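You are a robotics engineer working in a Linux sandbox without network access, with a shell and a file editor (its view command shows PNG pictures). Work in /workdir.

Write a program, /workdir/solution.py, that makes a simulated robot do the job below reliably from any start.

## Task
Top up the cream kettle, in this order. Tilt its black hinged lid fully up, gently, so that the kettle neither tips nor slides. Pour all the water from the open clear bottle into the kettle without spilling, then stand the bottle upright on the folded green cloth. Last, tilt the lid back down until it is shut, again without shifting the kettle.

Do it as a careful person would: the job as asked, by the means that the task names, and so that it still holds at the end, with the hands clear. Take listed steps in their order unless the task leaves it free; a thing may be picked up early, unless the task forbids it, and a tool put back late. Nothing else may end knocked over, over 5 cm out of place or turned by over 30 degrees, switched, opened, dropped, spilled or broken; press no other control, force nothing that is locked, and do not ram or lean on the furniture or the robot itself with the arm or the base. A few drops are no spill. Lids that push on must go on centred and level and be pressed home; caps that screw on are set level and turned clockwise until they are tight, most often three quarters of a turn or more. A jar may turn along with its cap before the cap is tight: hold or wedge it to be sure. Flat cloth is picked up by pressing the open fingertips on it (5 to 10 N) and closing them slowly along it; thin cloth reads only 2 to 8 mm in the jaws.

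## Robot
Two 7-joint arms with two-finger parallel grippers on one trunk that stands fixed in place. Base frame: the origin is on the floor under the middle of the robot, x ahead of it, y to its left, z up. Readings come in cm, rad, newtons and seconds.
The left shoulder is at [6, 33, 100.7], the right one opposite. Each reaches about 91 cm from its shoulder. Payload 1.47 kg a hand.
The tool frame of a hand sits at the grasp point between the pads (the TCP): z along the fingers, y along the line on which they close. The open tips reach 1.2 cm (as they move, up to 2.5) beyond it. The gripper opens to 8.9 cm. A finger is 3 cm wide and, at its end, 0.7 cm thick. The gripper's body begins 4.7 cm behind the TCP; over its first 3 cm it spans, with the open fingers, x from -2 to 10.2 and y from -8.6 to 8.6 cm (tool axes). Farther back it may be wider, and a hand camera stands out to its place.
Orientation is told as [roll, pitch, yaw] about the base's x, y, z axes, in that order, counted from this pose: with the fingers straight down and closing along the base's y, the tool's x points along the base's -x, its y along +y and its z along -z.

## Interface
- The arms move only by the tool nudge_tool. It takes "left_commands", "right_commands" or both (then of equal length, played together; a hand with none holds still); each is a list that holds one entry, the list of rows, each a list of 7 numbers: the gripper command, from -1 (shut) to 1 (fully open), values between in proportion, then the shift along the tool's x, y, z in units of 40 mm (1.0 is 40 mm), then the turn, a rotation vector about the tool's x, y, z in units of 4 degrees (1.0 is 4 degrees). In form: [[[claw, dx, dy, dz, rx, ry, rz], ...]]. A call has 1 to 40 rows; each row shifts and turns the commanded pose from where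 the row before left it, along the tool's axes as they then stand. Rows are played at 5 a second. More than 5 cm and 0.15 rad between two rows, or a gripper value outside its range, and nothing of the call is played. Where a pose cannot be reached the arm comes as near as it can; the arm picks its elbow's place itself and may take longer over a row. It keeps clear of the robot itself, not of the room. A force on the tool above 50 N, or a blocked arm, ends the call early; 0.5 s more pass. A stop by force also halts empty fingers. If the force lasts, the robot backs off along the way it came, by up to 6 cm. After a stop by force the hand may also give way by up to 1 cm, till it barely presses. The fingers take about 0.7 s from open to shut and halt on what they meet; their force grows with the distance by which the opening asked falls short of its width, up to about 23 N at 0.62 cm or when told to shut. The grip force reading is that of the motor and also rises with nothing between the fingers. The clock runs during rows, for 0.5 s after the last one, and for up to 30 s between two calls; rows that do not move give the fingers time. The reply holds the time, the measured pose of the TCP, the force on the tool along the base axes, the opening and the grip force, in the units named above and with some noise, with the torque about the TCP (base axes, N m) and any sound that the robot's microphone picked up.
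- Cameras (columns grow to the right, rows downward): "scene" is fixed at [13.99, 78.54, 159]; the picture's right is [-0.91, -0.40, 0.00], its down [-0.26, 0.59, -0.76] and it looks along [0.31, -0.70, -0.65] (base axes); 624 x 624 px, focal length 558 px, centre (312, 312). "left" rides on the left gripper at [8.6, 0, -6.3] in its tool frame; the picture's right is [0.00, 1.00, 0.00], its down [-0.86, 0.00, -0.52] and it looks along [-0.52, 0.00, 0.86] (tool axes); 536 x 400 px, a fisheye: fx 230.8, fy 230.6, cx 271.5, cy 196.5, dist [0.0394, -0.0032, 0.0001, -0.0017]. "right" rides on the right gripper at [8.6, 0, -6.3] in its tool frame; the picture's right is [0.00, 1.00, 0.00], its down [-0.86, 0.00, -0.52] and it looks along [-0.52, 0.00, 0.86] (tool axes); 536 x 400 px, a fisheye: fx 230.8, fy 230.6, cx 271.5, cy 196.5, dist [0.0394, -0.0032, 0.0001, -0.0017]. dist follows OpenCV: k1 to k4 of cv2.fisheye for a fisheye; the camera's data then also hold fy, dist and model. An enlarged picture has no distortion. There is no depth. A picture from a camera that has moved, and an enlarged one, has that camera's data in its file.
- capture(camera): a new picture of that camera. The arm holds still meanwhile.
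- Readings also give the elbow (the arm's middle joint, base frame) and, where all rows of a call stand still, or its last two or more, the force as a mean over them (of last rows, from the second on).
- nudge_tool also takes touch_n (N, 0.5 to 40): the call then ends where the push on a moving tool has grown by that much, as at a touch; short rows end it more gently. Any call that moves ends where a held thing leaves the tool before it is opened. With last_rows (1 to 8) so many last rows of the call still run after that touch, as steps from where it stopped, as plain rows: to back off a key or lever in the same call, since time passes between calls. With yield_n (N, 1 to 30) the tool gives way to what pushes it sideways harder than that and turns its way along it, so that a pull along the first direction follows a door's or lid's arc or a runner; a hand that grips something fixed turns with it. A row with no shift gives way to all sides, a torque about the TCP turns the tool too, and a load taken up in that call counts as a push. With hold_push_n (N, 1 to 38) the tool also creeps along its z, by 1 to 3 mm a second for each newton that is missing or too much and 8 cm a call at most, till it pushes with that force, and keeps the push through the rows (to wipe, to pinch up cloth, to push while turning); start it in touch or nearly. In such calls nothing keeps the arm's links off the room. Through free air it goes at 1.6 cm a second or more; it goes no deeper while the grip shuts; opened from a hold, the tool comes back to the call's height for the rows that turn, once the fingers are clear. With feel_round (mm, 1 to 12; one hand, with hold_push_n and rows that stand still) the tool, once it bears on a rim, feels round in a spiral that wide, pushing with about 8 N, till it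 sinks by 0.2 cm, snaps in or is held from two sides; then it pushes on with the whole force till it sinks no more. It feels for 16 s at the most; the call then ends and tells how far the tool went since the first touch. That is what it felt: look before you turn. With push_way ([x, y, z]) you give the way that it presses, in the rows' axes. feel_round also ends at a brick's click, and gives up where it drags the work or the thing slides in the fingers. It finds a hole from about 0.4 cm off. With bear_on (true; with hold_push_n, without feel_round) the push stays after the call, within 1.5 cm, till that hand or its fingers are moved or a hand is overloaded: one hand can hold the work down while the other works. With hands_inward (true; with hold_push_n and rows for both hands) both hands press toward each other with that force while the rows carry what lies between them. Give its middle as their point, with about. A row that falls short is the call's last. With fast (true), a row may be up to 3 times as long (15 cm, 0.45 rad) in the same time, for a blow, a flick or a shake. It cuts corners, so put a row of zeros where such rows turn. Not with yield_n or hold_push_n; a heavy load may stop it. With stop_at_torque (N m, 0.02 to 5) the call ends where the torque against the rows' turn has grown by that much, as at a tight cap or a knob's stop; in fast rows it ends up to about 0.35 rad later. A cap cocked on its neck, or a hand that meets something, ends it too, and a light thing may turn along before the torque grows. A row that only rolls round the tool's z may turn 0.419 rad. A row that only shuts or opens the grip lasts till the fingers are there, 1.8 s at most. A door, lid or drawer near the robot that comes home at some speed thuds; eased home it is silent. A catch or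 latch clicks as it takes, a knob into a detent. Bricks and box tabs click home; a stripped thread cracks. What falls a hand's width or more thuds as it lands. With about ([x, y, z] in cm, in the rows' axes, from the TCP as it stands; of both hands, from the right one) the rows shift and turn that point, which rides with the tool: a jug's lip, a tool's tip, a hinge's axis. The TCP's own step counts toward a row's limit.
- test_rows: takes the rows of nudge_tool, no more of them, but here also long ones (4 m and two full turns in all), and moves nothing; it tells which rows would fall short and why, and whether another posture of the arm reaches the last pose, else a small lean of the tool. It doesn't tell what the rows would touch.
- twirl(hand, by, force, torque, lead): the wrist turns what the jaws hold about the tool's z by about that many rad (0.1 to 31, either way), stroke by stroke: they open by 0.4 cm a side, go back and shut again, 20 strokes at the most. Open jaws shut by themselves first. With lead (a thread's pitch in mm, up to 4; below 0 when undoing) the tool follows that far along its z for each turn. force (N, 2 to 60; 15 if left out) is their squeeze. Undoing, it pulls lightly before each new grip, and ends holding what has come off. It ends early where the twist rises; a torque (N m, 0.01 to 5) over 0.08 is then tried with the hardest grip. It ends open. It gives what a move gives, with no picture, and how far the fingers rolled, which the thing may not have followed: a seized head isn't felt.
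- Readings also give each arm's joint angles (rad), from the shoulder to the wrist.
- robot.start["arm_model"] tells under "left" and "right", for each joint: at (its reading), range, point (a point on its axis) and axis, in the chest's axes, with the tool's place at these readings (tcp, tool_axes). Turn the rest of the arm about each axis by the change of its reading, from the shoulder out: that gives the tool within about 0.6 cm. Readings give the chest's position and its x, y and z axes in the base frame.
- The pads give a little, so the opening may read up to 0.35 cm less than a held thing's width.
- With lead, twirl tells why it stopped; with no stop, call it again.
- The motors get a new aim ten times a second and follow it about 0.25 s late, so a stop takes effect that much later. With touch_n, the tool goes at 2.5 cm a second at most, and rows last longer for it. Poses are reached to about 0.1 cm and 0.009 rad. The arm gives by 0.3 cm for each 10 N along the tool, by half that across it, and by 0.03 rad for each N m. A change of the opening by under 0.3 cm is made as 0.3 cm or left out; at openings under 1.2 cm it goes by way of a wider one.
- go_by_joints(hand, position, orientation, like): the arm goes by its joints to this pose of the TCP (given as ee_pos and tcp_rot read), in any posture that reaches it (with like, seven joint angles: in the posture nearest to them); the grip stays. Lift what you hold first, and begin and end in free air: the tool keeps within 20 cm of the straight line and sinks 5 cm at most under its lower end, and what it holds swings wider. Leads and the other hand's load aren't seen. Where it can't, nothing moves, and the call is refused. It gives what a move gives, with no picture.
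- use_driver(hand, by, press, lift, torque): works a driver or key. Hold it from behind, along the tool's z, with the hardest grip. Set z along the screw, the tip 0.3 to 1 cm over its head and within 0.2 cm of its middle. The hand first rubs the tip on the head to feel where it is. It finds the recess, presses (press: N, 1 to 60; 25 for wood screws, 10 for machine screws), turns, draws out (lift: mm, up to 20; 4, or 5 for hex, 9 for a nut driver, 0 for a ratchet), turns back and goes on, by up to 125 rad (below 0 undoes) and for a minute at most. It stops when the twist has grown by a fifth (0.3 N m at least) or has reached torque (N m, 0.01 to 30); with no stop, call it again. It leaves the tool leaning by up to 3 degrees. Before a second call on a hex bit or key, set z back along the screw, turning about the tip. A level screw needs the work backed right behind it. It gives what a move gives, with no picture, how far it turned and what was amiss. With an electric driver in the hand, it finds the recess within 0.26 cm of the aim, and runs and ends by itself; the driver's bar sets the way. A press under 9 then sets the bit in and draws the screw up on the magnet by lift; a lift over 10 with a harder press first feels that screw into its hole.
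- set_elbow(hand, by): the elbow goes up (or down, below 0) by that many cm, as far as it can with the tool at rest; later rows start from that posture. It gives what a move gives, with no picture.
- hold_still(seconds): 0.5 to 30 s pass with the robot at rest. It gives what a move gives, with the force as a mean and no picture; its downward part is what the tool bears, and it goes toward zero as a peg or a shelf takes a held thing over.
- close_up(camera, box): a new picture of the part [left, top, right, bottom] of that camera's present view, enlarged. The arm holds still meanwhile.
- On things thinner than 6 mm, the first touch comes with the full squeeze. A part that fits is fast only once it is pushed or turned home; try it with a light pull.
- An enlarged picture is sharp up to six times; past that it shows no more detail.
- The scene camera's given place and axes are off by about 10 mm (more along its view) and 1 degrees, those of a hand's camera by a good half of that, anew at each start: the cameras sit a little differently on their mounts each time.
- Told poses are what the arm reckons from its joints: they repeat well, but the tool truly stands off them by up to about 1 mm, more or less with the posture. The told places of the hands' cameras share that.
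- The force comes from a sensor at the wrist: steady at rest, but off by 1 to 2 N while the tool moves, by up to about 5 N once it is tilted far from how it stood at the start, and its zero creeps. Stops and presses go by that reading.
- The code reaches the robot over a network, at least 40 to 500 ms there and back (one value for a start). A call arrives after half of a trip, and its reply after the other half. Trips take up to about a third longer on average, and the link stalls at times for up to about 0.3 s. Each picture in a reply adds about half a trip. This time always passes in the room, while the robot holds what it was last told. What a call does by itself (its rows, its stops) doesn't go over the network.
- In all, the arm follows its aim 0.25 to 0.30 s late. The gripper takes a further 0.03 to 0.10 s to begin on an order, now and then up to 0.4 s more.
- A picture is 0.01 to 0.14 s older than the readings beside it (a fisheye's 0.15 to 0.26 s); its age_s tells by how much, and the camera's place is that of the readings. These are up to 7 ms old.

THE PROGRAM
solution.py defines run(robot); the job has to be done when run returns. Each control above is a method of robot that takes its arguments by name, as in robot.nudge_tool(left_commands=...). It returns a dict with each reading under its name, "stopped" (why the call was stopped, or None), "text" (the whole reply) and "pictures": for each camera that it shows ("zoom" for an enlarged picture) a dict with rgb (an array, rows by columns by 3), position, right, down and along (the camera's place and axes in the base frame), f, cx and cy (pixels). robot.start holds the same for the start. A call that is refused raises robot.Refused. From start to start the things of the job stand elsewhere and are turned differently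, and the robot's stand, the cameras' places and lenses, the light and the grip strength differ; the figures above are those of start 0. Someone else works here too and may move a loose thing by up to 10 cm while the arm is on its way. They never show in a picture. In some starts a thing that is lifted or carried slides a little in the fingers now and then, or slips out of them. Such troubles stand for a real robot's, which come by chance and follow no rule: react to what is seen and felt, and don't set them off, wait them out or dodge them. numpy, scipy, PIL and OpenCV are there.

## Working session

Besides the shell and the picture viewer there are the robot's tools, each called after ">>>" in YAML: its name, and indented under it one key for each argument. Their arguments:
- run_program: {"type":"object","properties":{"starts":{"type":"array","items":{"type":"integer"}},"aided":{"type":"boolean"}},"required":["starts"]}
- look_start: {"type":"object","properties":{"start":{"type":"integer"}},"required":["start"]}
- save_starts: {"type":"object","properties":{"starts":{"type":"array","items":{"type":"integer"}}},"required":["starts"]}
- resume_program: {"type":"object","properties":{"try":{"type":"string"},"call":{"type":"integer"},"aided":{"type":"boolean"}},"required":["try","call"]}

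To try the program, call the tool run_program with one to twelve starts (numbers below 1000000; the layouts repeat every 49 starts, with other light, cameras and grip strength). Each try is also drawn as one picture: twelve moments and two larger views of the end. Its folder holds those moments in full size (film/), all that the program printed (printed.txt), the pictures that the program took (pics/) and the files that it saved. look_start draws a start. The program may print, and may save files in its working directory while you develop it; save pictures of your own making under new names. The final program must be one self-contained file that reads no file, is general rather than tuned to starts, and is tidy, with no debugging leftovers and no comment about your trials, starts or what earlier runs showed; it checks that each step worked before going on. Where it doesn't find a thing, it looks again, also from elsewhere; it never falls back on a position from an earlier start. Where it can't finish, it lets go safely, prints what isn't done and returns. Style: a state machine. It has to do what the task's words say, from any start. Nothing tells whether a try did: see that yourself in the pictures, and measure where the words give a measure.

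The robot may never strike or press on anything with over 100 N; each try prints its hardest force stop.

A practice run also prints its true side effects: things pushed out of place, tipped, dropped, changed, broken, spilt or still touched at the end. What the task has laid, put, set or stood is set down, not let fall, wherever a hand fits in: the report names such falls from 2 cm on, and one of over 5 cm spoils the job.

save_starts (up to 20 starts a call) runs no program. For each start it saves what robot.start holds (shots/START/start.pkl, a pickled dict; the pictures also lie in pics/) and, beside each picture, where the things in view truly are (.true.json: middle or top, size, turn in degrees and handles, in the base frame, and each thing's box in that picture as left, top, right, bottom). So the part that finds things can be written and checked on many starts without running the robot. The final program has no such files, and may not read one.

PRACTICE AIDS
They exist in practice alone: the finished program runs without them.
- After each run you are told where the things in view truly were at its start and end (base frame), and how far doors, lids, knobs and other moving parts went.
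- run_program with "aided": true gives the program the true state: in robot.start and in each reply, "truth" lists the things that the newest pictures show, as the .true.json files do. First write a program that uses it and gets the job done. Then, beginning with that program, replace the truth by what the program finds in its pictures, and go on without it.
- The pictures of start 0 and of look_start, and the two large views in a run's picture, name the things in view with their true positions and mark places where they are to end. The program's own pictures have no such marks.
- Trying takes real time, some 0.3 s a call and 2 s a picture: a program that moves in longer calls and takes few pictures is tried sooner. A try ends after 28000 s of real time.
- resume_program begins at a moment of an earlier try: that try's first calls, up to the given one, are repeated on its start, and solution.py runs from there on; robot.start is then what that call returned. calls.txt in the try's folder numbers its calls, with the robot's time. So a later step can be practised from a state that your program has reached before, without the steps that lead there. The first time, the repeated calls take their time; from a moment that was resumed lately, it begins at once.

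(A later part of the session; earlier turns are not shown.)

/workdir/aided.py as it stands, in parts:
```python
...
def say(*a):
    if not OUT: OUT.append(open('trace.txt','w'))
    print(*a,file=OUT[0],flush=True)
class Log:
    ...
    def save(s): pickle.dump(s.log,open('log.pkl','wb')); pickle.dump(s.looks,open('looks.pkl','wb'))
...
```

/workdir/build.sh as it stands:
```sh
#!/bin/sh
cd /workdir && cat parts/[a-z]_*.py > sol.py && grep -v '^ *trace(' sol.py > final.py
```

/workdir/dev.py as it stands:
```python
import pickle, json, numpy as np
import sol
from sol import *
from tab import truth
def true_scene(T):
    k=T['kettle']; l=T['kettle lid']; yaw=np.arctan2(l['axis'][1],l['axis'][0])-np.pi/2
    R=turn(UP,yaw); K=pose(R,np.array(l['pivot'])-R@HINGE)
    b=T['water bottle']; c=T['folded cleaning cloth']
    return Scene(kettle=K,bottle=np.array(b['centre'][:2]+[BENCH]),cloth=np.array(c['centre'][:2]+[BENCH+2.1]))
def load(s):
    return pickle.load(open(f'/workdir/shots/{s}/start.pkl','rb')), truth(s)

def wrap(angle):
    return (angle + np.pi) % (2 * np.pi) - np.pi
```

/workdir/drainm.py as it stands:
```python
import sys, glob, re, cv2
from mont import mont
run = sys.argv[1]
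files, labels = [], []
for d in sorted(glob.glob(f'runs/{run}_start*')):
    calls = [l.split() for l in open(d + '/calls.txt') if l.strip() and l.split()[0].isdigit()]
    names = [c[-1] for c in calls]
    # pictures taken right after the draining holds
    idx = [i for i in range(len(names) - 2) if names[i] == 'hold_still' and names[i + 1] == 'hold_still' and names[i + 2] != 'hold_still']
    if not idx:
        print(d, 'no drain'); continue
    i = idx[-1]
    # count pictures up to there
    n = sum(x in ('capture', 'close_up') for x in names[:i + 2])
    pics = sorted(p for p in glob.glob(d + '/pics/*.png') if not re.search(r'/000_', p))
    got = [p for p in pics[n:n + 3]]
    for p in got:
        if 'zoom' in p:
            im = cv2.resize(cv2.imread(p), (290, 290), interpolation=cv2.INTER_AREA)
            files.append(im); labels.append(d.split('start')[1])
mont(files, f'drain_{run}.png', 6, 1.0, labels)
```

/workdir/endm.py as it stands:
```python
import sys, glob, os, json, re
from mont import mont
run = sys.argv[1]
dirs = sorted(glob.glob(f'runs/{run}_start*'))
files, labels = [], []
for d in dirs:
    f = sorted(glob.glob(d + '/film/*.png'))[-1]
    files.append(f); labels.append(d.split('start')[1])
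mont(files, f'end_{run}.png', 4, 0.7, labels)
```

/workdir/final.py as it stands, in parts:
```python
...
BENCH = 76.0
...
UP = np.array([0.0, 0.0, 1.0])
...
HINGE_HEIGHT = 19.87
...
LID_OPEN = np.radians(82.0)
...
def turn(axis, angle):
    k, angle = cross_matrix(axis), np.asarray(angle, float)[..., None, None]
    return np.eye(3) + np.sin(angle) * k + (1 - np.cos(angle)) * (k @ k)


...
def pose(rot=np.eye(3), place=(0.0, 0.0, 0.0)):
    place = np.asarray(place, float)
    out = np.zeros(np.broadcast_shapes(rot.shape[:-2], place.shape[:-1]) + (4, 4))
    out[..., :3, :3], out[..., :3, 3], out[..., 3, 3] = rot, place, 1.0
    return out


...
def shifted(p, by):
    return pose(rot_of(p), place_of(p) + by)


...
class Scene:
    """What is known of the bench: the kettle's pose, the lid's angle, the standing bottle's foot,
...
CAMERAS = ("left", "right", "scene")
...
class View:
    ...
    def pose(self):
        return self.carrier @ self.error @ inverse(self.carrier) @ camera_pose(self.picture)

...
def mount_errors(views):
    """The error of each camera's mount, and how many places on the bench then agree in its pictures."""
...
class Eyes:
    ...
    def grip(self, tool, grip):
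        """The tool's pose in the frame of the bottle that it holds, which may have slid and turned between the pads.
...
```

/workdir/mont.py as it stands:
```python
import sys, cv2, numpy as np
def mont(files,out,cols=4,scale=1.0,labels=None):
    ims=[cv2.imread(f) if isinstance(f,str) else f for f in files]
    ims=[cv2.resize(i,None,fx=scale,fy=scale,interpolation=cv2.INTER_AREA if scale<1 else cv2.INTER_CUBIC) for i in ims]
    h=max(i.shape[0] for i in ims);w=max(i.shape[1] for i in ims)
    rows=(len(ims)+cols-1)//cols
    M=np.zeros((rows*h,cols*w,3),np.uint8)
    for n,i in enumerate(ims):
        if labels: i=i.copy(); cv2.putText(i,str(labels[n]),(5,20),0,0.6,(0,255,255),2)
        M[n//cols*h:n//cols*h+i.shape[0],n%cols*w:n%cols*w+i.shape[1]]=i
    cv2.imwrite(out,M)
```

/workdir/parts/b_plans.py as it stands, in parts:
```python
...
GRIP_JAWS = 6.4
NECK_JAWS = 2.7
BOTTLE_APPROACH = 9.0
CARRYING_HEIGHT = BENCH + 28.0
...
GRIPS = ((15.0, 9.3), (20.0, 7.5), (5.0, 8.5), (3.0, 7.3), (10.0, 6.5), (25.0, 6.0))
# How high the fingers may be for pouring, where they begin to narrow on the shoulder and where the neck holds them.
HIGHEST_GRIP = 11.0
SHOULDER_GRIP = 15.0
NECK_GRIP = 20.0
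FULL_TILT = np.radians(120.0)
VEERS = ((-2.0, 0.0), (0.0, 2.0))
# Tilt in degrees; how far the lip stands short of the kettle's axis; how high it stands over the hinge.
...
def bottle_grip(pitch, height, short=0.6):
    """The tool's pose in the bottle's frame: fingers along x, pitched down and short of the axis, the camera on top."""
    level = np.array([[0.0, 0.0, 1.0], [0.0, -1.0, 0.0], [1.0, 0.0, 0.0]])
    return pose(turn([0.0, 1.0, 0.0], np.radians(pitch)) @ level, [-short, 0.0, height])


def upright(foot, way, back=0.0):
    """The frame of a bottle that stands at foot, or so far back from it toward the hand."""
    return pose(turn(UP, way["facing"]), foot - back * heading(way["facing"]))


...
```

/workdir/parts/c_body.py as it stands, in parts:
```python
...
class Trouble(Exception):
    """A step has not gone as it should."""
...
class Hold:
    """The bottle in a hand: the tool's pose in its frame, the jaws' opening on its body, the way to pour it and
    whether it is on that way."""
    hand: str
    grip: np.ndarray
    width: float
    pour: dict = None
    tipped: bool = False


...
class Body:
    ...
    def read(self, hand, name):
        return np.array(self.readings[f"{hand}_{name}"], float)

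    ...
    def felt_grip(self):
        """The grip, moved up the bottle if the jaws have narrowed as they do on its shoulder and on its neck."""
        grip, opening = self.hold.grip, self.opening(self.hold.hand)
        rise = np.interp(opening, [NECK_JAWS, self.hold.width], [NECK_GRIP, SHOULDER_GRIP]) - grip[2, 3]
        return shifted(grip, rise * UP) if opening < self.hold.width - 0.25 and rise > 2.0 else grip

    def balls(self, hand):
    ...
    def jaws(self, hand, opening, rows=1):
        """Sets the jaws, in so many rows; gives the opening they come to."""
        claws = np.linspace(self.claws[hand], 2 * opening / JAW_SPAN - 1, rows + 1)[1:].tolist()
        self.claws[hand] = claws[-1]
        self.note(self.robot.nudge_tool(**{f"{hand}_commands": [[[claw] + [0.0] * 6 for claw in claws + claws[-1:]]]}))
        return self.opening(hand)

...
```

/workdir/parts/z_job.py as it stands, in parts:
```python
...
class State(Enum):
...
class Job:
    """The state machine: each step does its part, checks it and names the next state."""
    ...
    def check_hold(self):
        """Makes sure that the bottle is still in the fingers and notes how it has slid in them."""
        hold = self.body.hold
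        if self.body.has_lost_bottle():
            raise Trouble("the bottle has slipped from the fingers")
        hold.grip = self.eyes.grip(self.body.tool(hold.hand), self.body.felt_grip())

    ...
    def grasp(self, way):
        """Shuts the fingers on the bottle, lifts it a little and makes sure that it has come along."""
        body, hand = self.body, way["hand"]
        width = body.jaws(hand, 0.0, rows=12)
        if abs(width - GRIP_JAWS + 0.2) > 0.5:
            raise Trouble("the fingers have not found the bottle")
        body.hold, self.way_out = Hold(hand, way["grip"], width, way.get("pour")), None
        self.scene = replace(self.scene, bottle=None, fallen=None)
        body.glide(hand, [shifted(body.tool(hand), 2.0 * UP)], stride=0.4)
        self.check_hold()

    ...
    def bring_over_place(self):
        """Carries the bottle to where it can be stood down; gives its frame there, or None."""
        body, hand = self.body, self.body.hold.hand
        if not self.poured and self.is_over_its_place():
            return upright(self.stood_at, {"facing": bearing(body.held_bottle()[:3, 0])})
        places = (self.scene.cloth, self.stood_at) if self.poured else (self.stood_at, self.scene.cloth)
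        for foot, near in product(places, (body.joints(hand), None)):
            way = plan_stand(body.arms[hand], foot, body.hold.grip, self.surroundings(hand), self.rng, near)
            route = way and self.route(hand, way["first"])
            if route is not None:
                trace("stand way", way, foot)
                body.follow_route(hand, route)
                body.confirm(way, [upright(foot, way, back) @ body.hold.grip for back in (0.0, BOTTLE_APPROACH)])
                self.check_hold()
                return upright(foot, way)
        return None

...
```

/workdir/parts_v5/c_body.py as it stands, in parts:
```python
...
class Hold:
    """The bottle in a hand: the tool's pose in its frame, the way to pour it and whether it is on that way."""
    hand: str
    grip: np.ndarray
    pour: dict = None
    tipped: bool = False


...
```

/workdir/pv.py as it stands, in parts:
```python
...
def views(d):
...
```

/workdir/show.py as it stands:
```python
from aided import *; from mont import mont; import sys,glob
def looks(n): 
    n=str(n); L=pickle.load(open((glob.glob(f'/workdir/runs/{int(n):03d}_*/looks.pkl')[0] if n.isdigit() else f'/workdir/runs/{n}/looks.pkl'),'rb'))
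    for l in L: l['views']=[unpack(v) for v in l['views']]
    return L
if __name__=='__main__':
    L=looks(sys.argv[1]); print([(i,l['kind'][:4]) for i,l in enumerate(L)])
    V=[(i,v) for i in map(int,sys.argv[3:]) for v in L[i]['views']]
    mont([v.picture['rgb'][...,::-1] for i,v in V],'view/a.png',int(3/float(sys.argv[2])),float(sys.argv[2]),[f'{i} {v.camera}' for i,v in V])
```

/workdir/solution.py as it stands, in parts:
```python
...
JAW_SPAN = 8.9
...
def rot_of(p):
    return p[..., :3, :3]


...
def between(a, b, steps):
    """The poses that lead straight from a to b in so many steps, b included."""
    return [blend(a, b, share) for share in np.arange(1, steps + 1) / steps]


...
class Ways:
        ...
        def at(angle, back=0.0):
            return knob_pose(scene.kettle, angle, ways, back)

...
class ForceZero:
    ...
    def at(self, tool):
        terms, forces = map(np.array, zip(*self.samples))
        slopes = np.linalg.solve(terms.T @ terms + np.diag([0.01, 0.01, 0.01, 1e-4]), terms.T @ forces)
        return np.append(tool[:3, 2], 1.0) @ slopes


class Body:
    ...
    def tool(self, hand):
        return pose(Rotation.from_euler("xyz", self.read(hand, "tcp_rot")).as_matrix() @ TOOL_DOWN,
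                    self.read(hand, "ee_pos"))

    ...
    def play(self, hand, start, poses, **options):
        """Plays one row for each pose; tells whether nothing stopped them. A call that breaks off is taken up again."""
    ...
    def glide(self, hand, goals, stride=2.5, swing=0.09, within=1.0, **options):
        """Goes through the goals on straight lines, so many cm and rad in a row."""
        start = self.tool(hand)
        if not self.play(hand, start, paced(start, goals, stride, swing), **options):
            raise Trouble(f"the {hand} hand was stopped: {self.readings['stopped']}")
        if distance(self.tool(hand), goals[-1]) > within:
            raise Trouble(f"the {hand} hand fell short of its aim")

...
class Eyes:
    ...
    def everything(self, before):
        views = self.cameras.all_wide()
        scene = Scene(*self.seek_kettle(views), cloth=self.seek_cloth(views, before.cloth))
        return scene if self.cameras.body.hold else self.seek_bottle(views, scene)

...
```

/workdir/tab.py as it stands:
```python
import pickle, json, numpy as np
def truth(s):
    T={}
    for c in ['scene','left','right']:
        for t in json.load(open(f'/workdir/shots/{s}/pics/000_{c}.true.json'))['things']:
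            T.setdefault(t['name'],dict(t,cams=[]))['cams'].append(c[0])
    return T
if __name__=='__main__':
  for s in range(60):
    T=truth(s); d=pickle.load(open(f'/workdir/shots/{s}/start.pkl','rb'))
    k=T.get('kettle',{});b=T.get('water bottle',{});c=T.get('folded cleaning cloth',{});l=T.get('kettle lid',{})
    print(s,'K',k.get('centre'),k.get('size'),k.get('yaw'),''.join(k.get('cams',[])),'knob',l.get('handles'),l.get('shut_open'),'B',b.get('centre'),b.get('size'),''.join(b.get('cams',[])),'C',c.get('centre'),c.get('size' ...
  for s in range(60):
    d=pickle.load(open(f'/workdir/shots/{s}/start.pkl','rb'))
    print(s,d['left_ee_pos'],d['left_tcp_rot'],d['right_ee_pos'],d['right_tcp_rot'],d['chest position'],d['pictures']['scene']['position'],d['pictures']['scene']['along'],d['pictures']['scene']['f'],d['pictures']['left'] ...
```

```bash
cd /workdir; python - <<'E'
def sub(p,old,new):
    s=open(p).read(); assert s.count(old)==1,(p,old,s.count(old)); open(p,'w').write(s.replace(old,new))
sub('parts/c_body.py','''    """The bottle in a hand: the tool's pose in its frame, the jaws' opening on its body, the way to pour it and
    whether it is on that way."""
    hand: str
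    grip: np.ndarray
    width: float
''','''    """The bottle in a hand: the tool's pose in its frame, the way to pour it and whether it is on that way."""
    hand: str
    grip: np.ndarray
''')
sub('parts/c_body.py','''[NECK_JAWS, self.hold.width], [NECK_GRIP, SHOULDER_GRIP]) - grip[2, 3]
        return shifted(grip, rise * UP) if opening < self.hold.width - 0.25 and rise > 2.0 else grip
''','''[NECK_JAWS, SHOULDER_JAWS], [NECK_GRIP, SHOULDER_GRIP]) - grip[2, 3]
        return shifted(grip, rise * UP) if opening < SHOULDER_JAWS and rise > 2.0 else grip
''')
sub('parts/b_plans.py','''NECK_JAWS = 2.7
''','')
sub('parts/b_plans.py','''# How high the fingers may be for pouring, where they begin to narrow on the shoulder and where the neck holds them.
HIGHEST_GRIP = 11.0
SHOULDER_GRIP = 15.0
NECK_GRIP = 20.0
''','''HIGHEST_GRIP = 11.0
# The fingers' height and opening on a bottle that has slid down to its shoulder, or to its neck.
SHOULDER_GRIP, SHOULDER_JAWS = 15.3, 5.95
NECK_GRIP, NECK_JAWS = 20.0, 2.7
''')
p='parts/z_job.py'
sub(p,'''        width = body.jaws(hand, 0.0, rows=12)
        if abs(width - GRIP_JAWS + 0.2) > 0.5:
            raise Trouble("the fingers have not found the bottle")
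        body.hold, self.way_out = Hold(hand, way["grip"], width, way.get("pour")), None
''','''        if abs(body.jaws(hand, 0.0, rows=12) - GRIP_JAWS + 0.1) > 0.35:
            raise Trouble("the fingers have not found the bottle")
        body.hold, self.way_out = Hold(hand, way["grip"], way.get("pour")), None
''')
sub(p,'''BOTTLE_APPROACH)])
                self.check_hold()
                return upright(foot, way)''','''BOTTLE_APPROACH)])
                return upright(foot, way)''')
E
./build.sh; python -m py_compile final.py; awk 'length>120' final.py
OMP_NUM_THREADS=1 python - <<'E'
from pv import *
V=views('048_start882047'); print([v.name for v in V[:11]]); E,n=mount_errors(V[:9]); print(n); pickle.dump(E,open('/workdir/m882047.pkl','wb'))
E
cat > slipres.py <<'E'
import sys; sys.path.insert(0,'/workdir')
import aided, sol, pickle
from aided import *
def run(robot):
    r=robot; robot=Log(robot); sol.trace=trace; sol.print=lambda *a:(say(*a),print(*a)); sol.Eyes=LogEyes; sol.Cameras=LogCameras
    print('start',r.start['time_s'],r.start['right_ee_pos'],r.start['right_opening'],r.start['stopped'])
    pics={c:r.capture(camera=c)['pictures'][c] for c in CAMERAS}
    robot.start=dict(r.start,pictures=pics)
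    JOB.append(Job(robot)); j=JOB[0]; j.cameras.errors=pickle.load(open('/workdir/m882047.pkl','rb')); j.surveyed=True
    j.stood_at=np.array([62.9,16.0,76.0]); j.body.claws['right']=-1.0; j.body.hold=Hold('right',bottle_grip(15.0,9.3))
    k=pose(turn(UP,np.radians(163+180)),[74.9,-24.0,BENCH+HINGE_HEIGHT]); j.scene=Scene(k,LID_OPEN,None,np.array([57.9,38.9,78.0]))
    j.survey=lambda: State.RECOVER if r.start['stopped'] else State.POUR
    j.take=lambda: (print('would take again',j.scene.bottle),State.DONE)[1]
    try: j.run()
    finally: robot.save()
E
cp slipres.py solution.py
```

```text
['000_left', '000_right', '000_scene', '021_left', '029_left', '038_left', '043_right', '052_right', '060_right', '061_scene', '062_left']
Counter({'left': 2228, 'right': 1687, 'scene': 521})
```

>>> resume_program:
  try: "048_start882047"
  call: 176
  aided: true

```text
start 882047: the program ran to its end; ended at 338 s after 46 calls; force stops 0; side effects: none; picture: runs/052_start882047/film.png
truly, at the start (base frame, cm): kettle lid middle [76.1, -24.5, 96.1], turned to -0.0 degrees (shut 0.0, open 82.0); water bottle middle [62.9, 16.0, 86.6], turned 151.0 degrees; kettle middle [73.8, -23.6, 85.9], turned 163.0 degrees; folded cleaning cloth middle [57.9, 38.9, 77.0], turned 140.0 degrees
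truly, at the end (base frame, cm): kettle lid middle [71.1, -23.0, 101.7], turned to 81.9 degrees (shut 0.0, open 82.0); water bottle middle [62.8, 16.1, 86.6], turned 159.0 degrees; kettle middle [73.8, -23.6, 85.9], turned 163.0 degrees; folded cleaning cloth middle [57.9, 38.9, 77.0], turned 140.0 degrees
truly, parts that move: kettle lid turns from 0 (shut) to 82 (open) degrees: -0 at the start, -0 to 81.9 on the way, 81.9 at the end; kettle switch turns from 0 (shut) to 14 (open) degrees: 0 at the start, 0 to 0 on the way, 0 at the end
start 279.3 [62.45, 15.47, 113.28] 5.88 None
279 s: survey the bench
279 s: pour the water into the kettle
  the bottle has slid down in the fingers and is taken anew
279 s: stand the bottle down
317 s: see what is left to do
330 s: take the bottle
would take again [61.9469185  15.95010361 77.38408328]
The kettle is topped up and shut, and the bottle stands on the cloth.
```

```bash
cd /workdir; cp final_v5.py solution.py; cat $(ls -d runs/05* | tail -1)/trace.txt
```

```text
279 s: survey the bench
279 s: pour the water into the kettle
    ring 3 [-0.17  0.25  0.68] 
    eye 0 grip [-0.13  0.02  0.91] tilt 0/0 grip [-0.47  0.   14.73]
  the bottle has slid down in the fingers and is taken anew
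279 s: stand the bottle down
    ring 3 [-0.01  0.25  0.04] 
    eye 1 grip [-0.13  0.02  0.91] tilt 0/0 grip [-0.47  0.   14.73]
    ring 3 [0.   0.25 0.14] 
    eye 2 grip [-0.09  0.02  0.82] tilt 0/0 grip [-0.47  0.   14.73]
    eye 3 cloth C[ 0.1 -0.4 -0.1]
    ring 3 [-0.1   0.22  0.13] 
    eye 4 grip [-0.08 -0.05  0.89] tilt 0/1 grip [-0.47  0.   14.73]
    eye 5 cloth C[ 0.1 -0.4 -0.1]
    down [-0.03  0.12  0.94] 
317 s: see what is left to do
    eye 6 everything K[-0.52  0.51  0.02] yaw-0.1 lid84.1/81.9 B[-0.85 -0.15  1.38] C[ 0.1 -0.4 -0.1]
330 s: take the bottle
The kettle is topped up and shut, and the bottle stands on the cloth.
```

```bash
cd /workdir; OMP_NUM_THREADS=1 python - <<'E'
from pv import *
V=views('048_start882047'); E,n=mount_errors(V[:10]); print(n); pickle.dump(E,open('/workdir/m882047.pkl','wb'))
E
python - <<'E'
s=open('/workdir/slipres.py').read()
s=s.replace("""    j.survey=lambda: State.RECOVER if r.start['stopped'] else State.POUR
""","""    b=j.body; t=b.tool('right'); at=lambda z,d=(0,0): pose(rot_of(t),[t[0,3]+d[0],t[1,3]+d[1],z])
    if t[2,3]>100:
        b.glide('right',[at(94.5)],stride=1.5); s0=b.tool('right'); b.play('right',s0,between(s0,at(90.0),40),touch_n=2.5)
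        b.jaws('right',JAW_SPAN,rows=8); b.glide('right',[at(96.0)],stride=0.5); print('neck',b.jaws('right',0.0,rows=12))
    b.glide('right',[at(113.3)],stride=1.5); b.glide('right',[at(124.0,(-4,-14))],stride=1.5)
    j.scene=j.eyes.everything(j.scene)
    j.survey=lambda: State.RECOVER
""")
open('/workdir/solution.py','w').write(s)
E
```

```text
Counter({'left': 2535, 'right': 1908, 'scene': 1343})
```

>>> resume_program:
  try: "048_start882047"
  call: 176
  aided: true

```text
start 882047: the program crashed; ended at 324 s after 22 calls; force stops 0; side effects: water bottle is still touched; picture: runs/053_start882047/film.png
truly, at the start (base frame, cm): kettle lid middle [76.1, -24.5, 96.1], turned to -0.0 degrees (shut 0.0, open 82.0); water bottle middle [62.9, 16.0, 86.6], turned 151.0 degrees; kettle middle [73.8, -23.6, 85.9], turned 163.0 degrees; folded cleaning cloth middle [57.9, 38.9, 77.0], turned 140.0 degrees
truly, at the end (base frame, cm): kettle lid middle [71.1, -23.0, 101.7], turned to 81.9 degrees (shut 0.0, open 82.0); water bottle middle [58.9, 2.0, 112.3], turned 158.0 degrees; kettle middle [73.8, -23.6, 85.9], turned 163.0 degrees; folded cleaning cloth middle [57.9, 38.9, 77.0], turned 140.0 degrees
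truly, parts that move: kettle lid turns from 0 (shut) to 82 (open) degrees: -0 at the start, -0 to 81.9 on the way, 81.9 at the end; kettle switch turns from 0 (shut) to 14 (open) degrees: 0 at the start, 0 to 0 on the way, 0 at the end
start 279.3 [62.45, 15.47, 113.28] 5.88 None
neck 2.88
Traceback (most recent call last):
  File "solution.py", line 17, in run
    j.scene=j.eyes.everything(j.scene)
            ~~~~~~~~~~~~~~~~~^^^^^^^^^
  File "/workdir/aided.py", line 38, in g
    res=getattr(Eyes,name)(s,*a,**k); return res
  File "/workdir/sol.py", line 1370, in everything
    scene = Scene(*self.seek_kettle(views), cloth=self.seek_cloth(views, before.cloth))
                   ~~~~~~~~~~~~~~~~^^^^^^^
  File "/workdir/sol.py", line 1382, in seek_kettle
    raise Trouble("the kettle is not to be seen")
sol.Trouble: the kettle is not to be seen
```

```bash
cd /workdir; cp final_v5.py solution.py; cat $(ls -d runs/05* | tail -1)/trace.txt; diff final_v5.py final.py
```

```text
    eye 0 everything TROUBLE the kettle is not to be seen
522a523,525
> # The fingers' height and opening on a bottle that has slid down to its shoulder, or to its neck.
> SHOULDER_GRIP, SHOULDER_JAWS = 15.3, 5.95
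> NECK_GRIP, NECK_JAWS = 20.0, 2.7
744c747,753
<         return self.opening(self.hold.hand) < GRIP_JAWS - 1.5
---
>         return self.opening(self.hold.hand) < NECK_JAWS - 0.9
> 
>     def felt_grip(self):
>         """The grip, moved up the bottle if the jaws have narrowed as they do on its shoulder and on its neck."""
>         grip, opening = self.hold.grip, self.opening(self.hold.hand)
>         rise = np.interp(opening, [NECK_JAWS, SHOULDER_JAWS], [NECK_GRIP, SHOULDER_GRIP]) - grip[2, 3]
>         return shifted(grip, rise * UP) if opening < SHOULDER_JAWS and rise > 2.0 else grip
1421a1431,1433
>         def ring_near(expected):
>             return fit_ring(self.cameras.all_close(place_of(expected), 8.0), expected, 3.5, (0.5, 0.5, 0.5))
> 
1423c1435,1438
<         ring, count = fit_ring(self.cameras.all_close(place_of(neck), 8.0), neck, 3.5, (0.5, 0.5, 0.5))
---
>         ring, count = ring_near(neck)
>         if count < 2 and neck[2, 2] > 0.3 and grip[2, 3] < SHOULDER_GRIP:
>             lower = ring_near(neck @ pose(place=-5.5 * UP))
>             ring, count = lower if lower[1] > 1 else (ring, count)
1427c1442
<         lean = pose(turn([0.0, 1.0, 0.0], 0.35 * slide[0] / (RING_HEIGHT - grip[2, 3])), slide)
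---
>         lean = pose(turn([0.0, 1.0, 0.0], 0.35 * slide[0] / max(RING_HEIGHT - grip[2, 3], 8.0)), slide)
1460c1475
< PATIENCE = {State.LOOK: (3, 40), State.RECOVER: (5, 40)}
---
> PATIENCE = {State.LOOK: (3, 40), State.RECOVER: (5, 40), State.RAISE_LID: (8, 12), State.LOWER_LID: (8, 12)}
1487c1502
<             self.leeway = 0.08 * setbacks[state]
---
>             self.leeway = 0.08 * min(setbacks[state], 4)
1584,1586c1599,1608
<         self.get_clear()
<         if self.body.hold:
<             self.body.hold.pour = None
---
>         body = self.body
>         body.rest(0.7)
>         if body.hold and not body.has_lost_bottle():
>             self.check_hold()
>         if not (self.is_losing_bottle() and self.is_over_its_place()):
>             self.get_clear()
>         if body.hold:
>             body.hold.pour = None
>         if self.is_losing_bottle():
>             return State.STAND
1709c1731,1739
<         hold.grip = self.eyes.grip(self.body.tool(hold.hand), hold.grip)
---
>         hold.grip = self.eyes.grip(self.body.tool(hold.hand), self.body.felt_grip())
> 
>     def is_losing_bottle(self):
>         """Whether the full bottle, though still held, has slid too far down in the fingers to go on with it."""
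>         hold = self.body.hold
>         return bool(hold) and not self.poured and not self.body.has_lost_bottle() and hold.grip[2, 3] > HIGHEST_GRIP
> 
>     def is_over_its_place(self):
>         return norm(self.body.held_bottle()[:2, 3] - self.stood_at[:2]) < 3.0 and self.body.bottle_tilt() < 0.2
1735c1765,1766
<         body.glide(hand, [aloft(self.stood_at, way) @ grip], stride=1.5)
---
>         if not self.is_losing_bottle():
>             body.glide(hand, [aloft(self.stood_at, way) @ grip], stride=1.5)
1763c1794
<         if abs(body.jaws(hand, 0.0, rows=12) - GRIP_JAWS + 0.2) > 0.5:
---
>         if abs(body.jaws(hand, 0.0, rows=12) - GRIP_JAWS + 0.1) > 0.35:
1790,1791c1821,1822
<         if hold.grip[2, 3] > HIGHEST_GRIP:
<             print("  the bottle has slid down to its shoulder and is taken anew")
---
>         if self.is_losing_bottle():
>             print("  the bottle has slid down in the fingers and is taken anew")
1804a1836,1837
>             if self.is_losing_bottle():
>                 raise Trouble("the bottle has slid down in the fingers")
1830c1863,1864
<     def stand(self):
---
>     def bring_over_place(self):
>         """Carries the bottle to where it can be stood down; gives its frame there, or None."""
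1832c1866,1867
<         self.check_hold()
---
>         if not self.poured and self.is_over_its_place():
>             return upright(self.stood_at, {"facing": bearing(body.held_bottle()[:3, 0])})
1838,1839c1873,1882
<                 break
<         else:
---
>                 body.follow_route(hand, route)
>                 body.confirm(way, [upright(foot, way, back) @ body.hold.grip for back in (0.0, BOTTLE_APPROACH)])
>                 return upright(foot, way)
>         return None
> 
>     def stand(self):
>         body, hand = self.body, self.body.hold.hand
>         self.check_hold()
>         frame = self.bring_over_place()
>         if frame is None:
1843,1844d1885
<         body.follow_route(hand, route)
<         body.confirm(way, [upright(foot, way, back) @ body.hold.grip for back in (0.0, BOTTLE_APPROACH)])
1846,1850c1887,1892
<             body.glide(hand, [upright(foot + rise * UP, way) @ body.hold.grip], stride=1.5)
<             self.check_hold()
<             self.look_again("cloth")
<         self.set_down(upright(foot, way))
<         self.scene = replace(self.scene, bottle=foot)
---
>             if body.held_bottle()[2, 3] > frame[2, 3] + rise:
>                 body.glide(hand, [shifted(frame, rise * UP) @ body.hold.grip], stride=1.5)
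>                 self.check_hold()
>                 self.look_again("cloth")
>         self.set_down(frame)
>         self.scene = replace(self.scene, bottle=place_of(frame))
```

```bash
cd /workdir; cp runs/053_start882047/solution.py neckres.py; sed -i 's/^    j.scene=j.eyes.everything(j.scene)/    sc=true_scene(robot.truth); j.scene=Scene(sc.kettle,LID_OPEN,None,sc.cloth)/' neckres.py; grep -n "def true_scene" -A10 dev.py; cp neckres.py solution.py
```

```text
5:def true_scene(T):
6-    k=T['kettle']; l=T['kettle lid']; yaw=np.arctan2(l['axis'][1],l['axis'][0])-np.pi/2
7-    R=turn(UP,yaw); K=pose(R,np.array(l['pivot'])-R@HINGE)
8-    b=T['water bottle']; c=T['folded cleaning cloth']
9-    return Scene(kettle=K,bottle=np.array(b['centre'][:2]+[BENCH]),cloth=np.array(c['centre'][:2]+[BENCH+2.1]))
10-def load(s):
11-    return pickle.load(open(f'/workdir/shots/{s}/start.pkl','rb')), truth(s)
12-
13-def wrap(angle):
14-    return (angle + np.pi) % (2 * np.pi) - np.pi
15-
```

>>> resume_program:
  try: "048_start882047"
  call: 176
  aided: true

```text
start 882047: the program ran to its end; ended at 313 s after 26 calls; force stops 0; side effects: none; picture: runs/054_start882047/film.png
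truly, at the start (base frame, cm): kettle lid middle [76.1, -24.5, 96.1], turned to -0.0 degrees (shut 0.0, open 82.0); water bottle middle [62.9, 16.0, 86.6], turned 151.0 degrees; kettle middle [73.8, -23.6, 85.9], turned 163.0 degrees; folded cleaning cloth middle [57.9, 38.9, 77.0], turned 140.0 degrees
truly, at the end (base frame, cm): kettle lid middle [71.1, -23.0, 101.7], turned to 81.9 degrees (shut 0.0, open 82.0); water bottle middle [62.9, 16.0, 86.6], turned 159.0 degrees; kettle middle [73.8, -23.6, 85.9], turned 163.0 degrees; folded cleaning cloth middle [57.9, 38.9, 77.0], turned 140.0 degrees
truly, parts that move: kettle lid turns from 0 (shut) to 82 (open) degrees: -0 at the start, -0 to 81.9 on the way, 81.9 at the end; kettle switch turns from 0 (shut) to 14 (open) degrees: 0 at the start, 0 to 0 on the way, 0 at the end
start 276.9 [62.48, 15.56, 99.34] 0.84 stopped in row 10 (right hand): the held thing left the tool; the commanded pose is now the measured one
286 s: survey the bench
286 s: get clear
293 s: see what is left to do
306 s: take the bottle
would take again [62.01476761 15.83103128 77.38329665]
The kettle is topped up and shut, and the bottle stands on the cloth.
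```

```bash
cd /workdir; cp final_v5.py solution.py; cat $(ls -d runs/05* | tail -1)/trace.txt
```

```text
286 s: survey the bench
286 s: get clear
293 s: see what is left to do
    eye 0 everything K[-0.51  0.48  0.02] yaw-0.1 lid84.0/81.9 B[-0.89 -0.17  1.38] C[ 0.1 -0.4 -0.1]
306 s: take the bottle
The kettle is topped up and shut, and the bottle stands on the cloth.
```

```bash
cd /workdir; ls; cmp solution.py final_v5.py && echo same_v5; ./build.sh; wc -l final.py final_v5.py; diff final_v5.py final.py
```

```text
__pycache__
aided.py
aided_old.py
build.sh
data.py
dev.py
drain_038.png
drain_039.png
drain_040.png
drain_044.png
drain_045.png
drain_046.png
drain_047.png
drainm.py
end_038.png
end_039.png
end_040.png
end_044.png
end_045.png
end_046.png
end_047.png
endm.py
ev.pkl
exp.py
faults.py
final.py
final_v2.py
final_v3.py
final_v4.py
final_v5.py
gs.pkl
gs.py
gs2.py
hops.npy
ka.py
ka2.py
kb.py
kb0.pkl
kb1.pkl
kb2.py
km.py
ko.py
kz.py
kz2.py
kz3.py
kz4.py
lg.py
lib0.py
lidonly.py
ly.py
ly.txt
ly2.py
m1.png
m882047.pkl
mon.txt
mont.py
neckres.py
o0.txt
o1.py
o1.txt
o2.py
parts
parts_before_hold
parts_before_pick
parts_v3
parts_v4
parts_v5
pc.py
pe.py
pe_old0.pkl
pe_old1.pkl
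pf.py
ph.py
picio.py
pics
probe.py
pv.py
queue.txt
re1.py
rp.py
runs
sg.py
sg2.py
shots
show.py
slipres.py
sol.py
solution.py
start0
stub.py
summ.py
t.py
t0.txt
t1.txt
t2.py
t3.py
t4.py
t84.py
tab.py
tc.py
tcal.py
tcal2.py
tcl.py
tf.py
tk.py
tk2.py
tk3.py
tk5.py
tl.py
tl2.py
tq.py
tq2.py
tr.py
tr2.py
tr3.py
tshape.py
tv.py
tv2.py
tw.py
tw2.py
tw3.py
view
wides.pkl
wides.py
same_v5
  1923 final.py
  1881 final_v5.py
  3804 total
522a523,525
> # The fingers' height and opening on a bottle that has slid down to its shoulder, or to its neck.
> SHOULDER_GRIP, SHOULDER_JAWS = 15.3, 5.95
> NECK_GRIP, NECK_JAWS = 20.0, 2.7
744c747,753
<         return self.opening(self.hold.hand) < GRIP_JAWS - 1.5
---
>         return self.opening(self.hold.hand) < NECK_JAWS - 0.9
> 
>     def felt_grip(self):
>         """The grip, moved up the bottle if the jaws have narrowed as they do on its shoulder and on its neck."""
>         grip, opening = self.hold.grip, self.opening(self.hold.hand)
>         rise = np.interp(opening, [NECK_JAWS, SHOULDER_JAWS], [NECK_GRIP, SHOULDER_GRIP]) - grip[2, 3]
>         return shifted(grip, rise * UP) if opening < SHOULDER_JAWS and rise > 2.0 else grip
1421a1431,1433
>         def ring_near(expected):
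>             return fit_ring(self.cameras.all_close(place_of(expected), 8.0), expected, 3.5, (0.5, 0.5, 0.5))
> 
1423c1435,1438
<         ring, count = fit_ring(self.cameras.all_close(place_of(neck), 8.0), neck, 3.5, (0.5, 0.5, 0.5))
---
>         ring, count = ring_near(neck)
>         if count < 2 and neck[2, 2] > 0.3 and grip[2, 3] < SHOULDER_GRIP:
>             lower = ring_near(neck @ pose(place=-5.5 * UP))
>             ring, count = lower if lower[1] > 1 else (ring, count)
1427c1442
<         lean = pose(turn([0.0, 1.0, 0.0], 0.35 * slide[0] / (RING_HEIGHT - grip[2, 3])), slide)
---
>         lean = pose(turn([0.0, 1.0, 0.0], 0.35 * slide[0] / max(RING_HEIGHT - grip[2, 3], 8.0)), slide)
1460c1475
< PATIENCE = {State.LOOK: (3, 40), State.RECOVER: (5, 40)}
---
> PATIENCE = {State.LOOK: (3, 40), State.RECOVER: (5, 40), State.RAISE_LID: (8, 12), State.LOWER_LID: (8, 12)}
1487c1502
<             self.leeway = 0.08 * setbacks[state]
---
>             self.leeway = 0.08 * min(setbacks[state], 4)
1584,1586c1599,1608
<         self.get_clear()
<         if self.body.hold:
<             self.body.hold.pour = None
---
>         body = self.body
>         body.rest(0.7)
>         if body.hold and not body.has_lost_bottle():
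>             self.check_hold()
>         if not (self.is_losing_bottle() and self.is_over_its_place()):
>             self.get_clear()
>         if body.hold:
>             body.hold.pour = None
>         if self.is_losing_bottle():
>             return State.STAND
1709c1731,1739
<         hold.grip = self.eyes.grip(self.body.tool(hold.hand), hold.grip)
---
>         hold.grip = self.eyes.grip(self.body.tool(hold.hand), self.body.felt_grip())
> 
>     def is_losing_bottle(self):
>         """Whether the full bottle, though still held, has slid too far down in the fingers to go on with it."""
>         hold = self.body.hold
>         return bool(hold) and not self.poured and not self.body.has_lost_bottle() and hold.grip[2, 3] > HIGHEST_GRIP
> 
>     def is_over_its_place(self):
>         return norm(self.body.held_bottle()[:2, 3] - self.stood_at[:2]) < 3.0 and self.body.bottle_tilt() < 0.2
1735c1765,1766
<         body.glide(hand, [aloft(self.stood_at, way) @ grip], stride=1.5)
---
>         if not self.is_losing_bottle():
>             body.glide(hand, [aloft(self.stood_at, way) @ grip], stride=1.5)
1763c1794
<         if abs(body.jaws(hand, 0.0, rows=12) - GRIP_JAWS + 0.2) > 0.5:
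---
>         if abs(body.jaws(hand, 0.0, rows=12) - GRIP_JAWS + 0.1) > 0.35:
1790,1791c1821,1822
<         if hold.grip[2, 3] > HIGHEST_GRIP:
<             print("  the bottle has slid down to its shoulder and is taken anew")
---
>         if self.is_losing_bottle():
>             print("  the bottle has slid down in the fingers and is taken anew")
1804a1836,1837
>             if self.is_losing_bottle():
>                 raise Trouble("the bottle has slid down in the fingers")
1830c1863,1864
<     def stand(self):
---
>     def bring_over_place(self):
>         """Carries the bottle to where it can be stood down; gives its frame there, or None."""
1832c1866,1867
<         self.check_hold()
---
>         if not self.poured and self.is_over_its_place():
>             return upright(self.stood_at, {"facing": bearing(body.held_bottle()[:3, 0])})
1838,1839c1873,1882
<                 break
<         else:
---
>                 body.follow_route(hand, route)
>                 body.confirm(way, [upright(foot, way, back) @ body.hold.grip for back in (0.0, BOTTLE_APPROACH)])
>                 return upright(foot, way)
>         return None
> 
>     def stand(self):
>         body, hand = self.body, self.body.hold.hand
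>         self.check_hold()
>         frame = self.bring_over_place()
>         if frame is None:
1843,1844d1885
<         body.follow_route(hand, route)
<         body.confirm(way, [upright(foot, way, back) @ body.hold.grip for back in (0.0, BOTTLE_APPROACH)])
1846,1850c1887,1892
<             body.glide(hand, [upright(foot + rise * UP, way) @ body.hold.grip], stride=1.5)
<             self.check_hold()
<             self.look_again("cloth")
<         self.set_down(upright(foot, way))
<         self.scene = replace(self.scene, bottle=foot)
---
>             if body.held_bottle()[2, 3] > frame[2, 3] + rise:
>                 body.glide(hand, [shifted(frame, rise * UP) @ body.hold.grip], stride=1.5)
>                 self.check_hold()
>                 self.look_again("cloth")
>         self.set_down(frame)
>         self.scene = replace(self.scene, bottle=place_of(frame))
```

```bash
cd /workdir; cp final.py final_v6.py; cp final.py solution.py; python -m py_compile solution.py && echo ok; python endm.py 048; python drainm.py 048
```

```text
ok
runs/048_start882047 no drain
```

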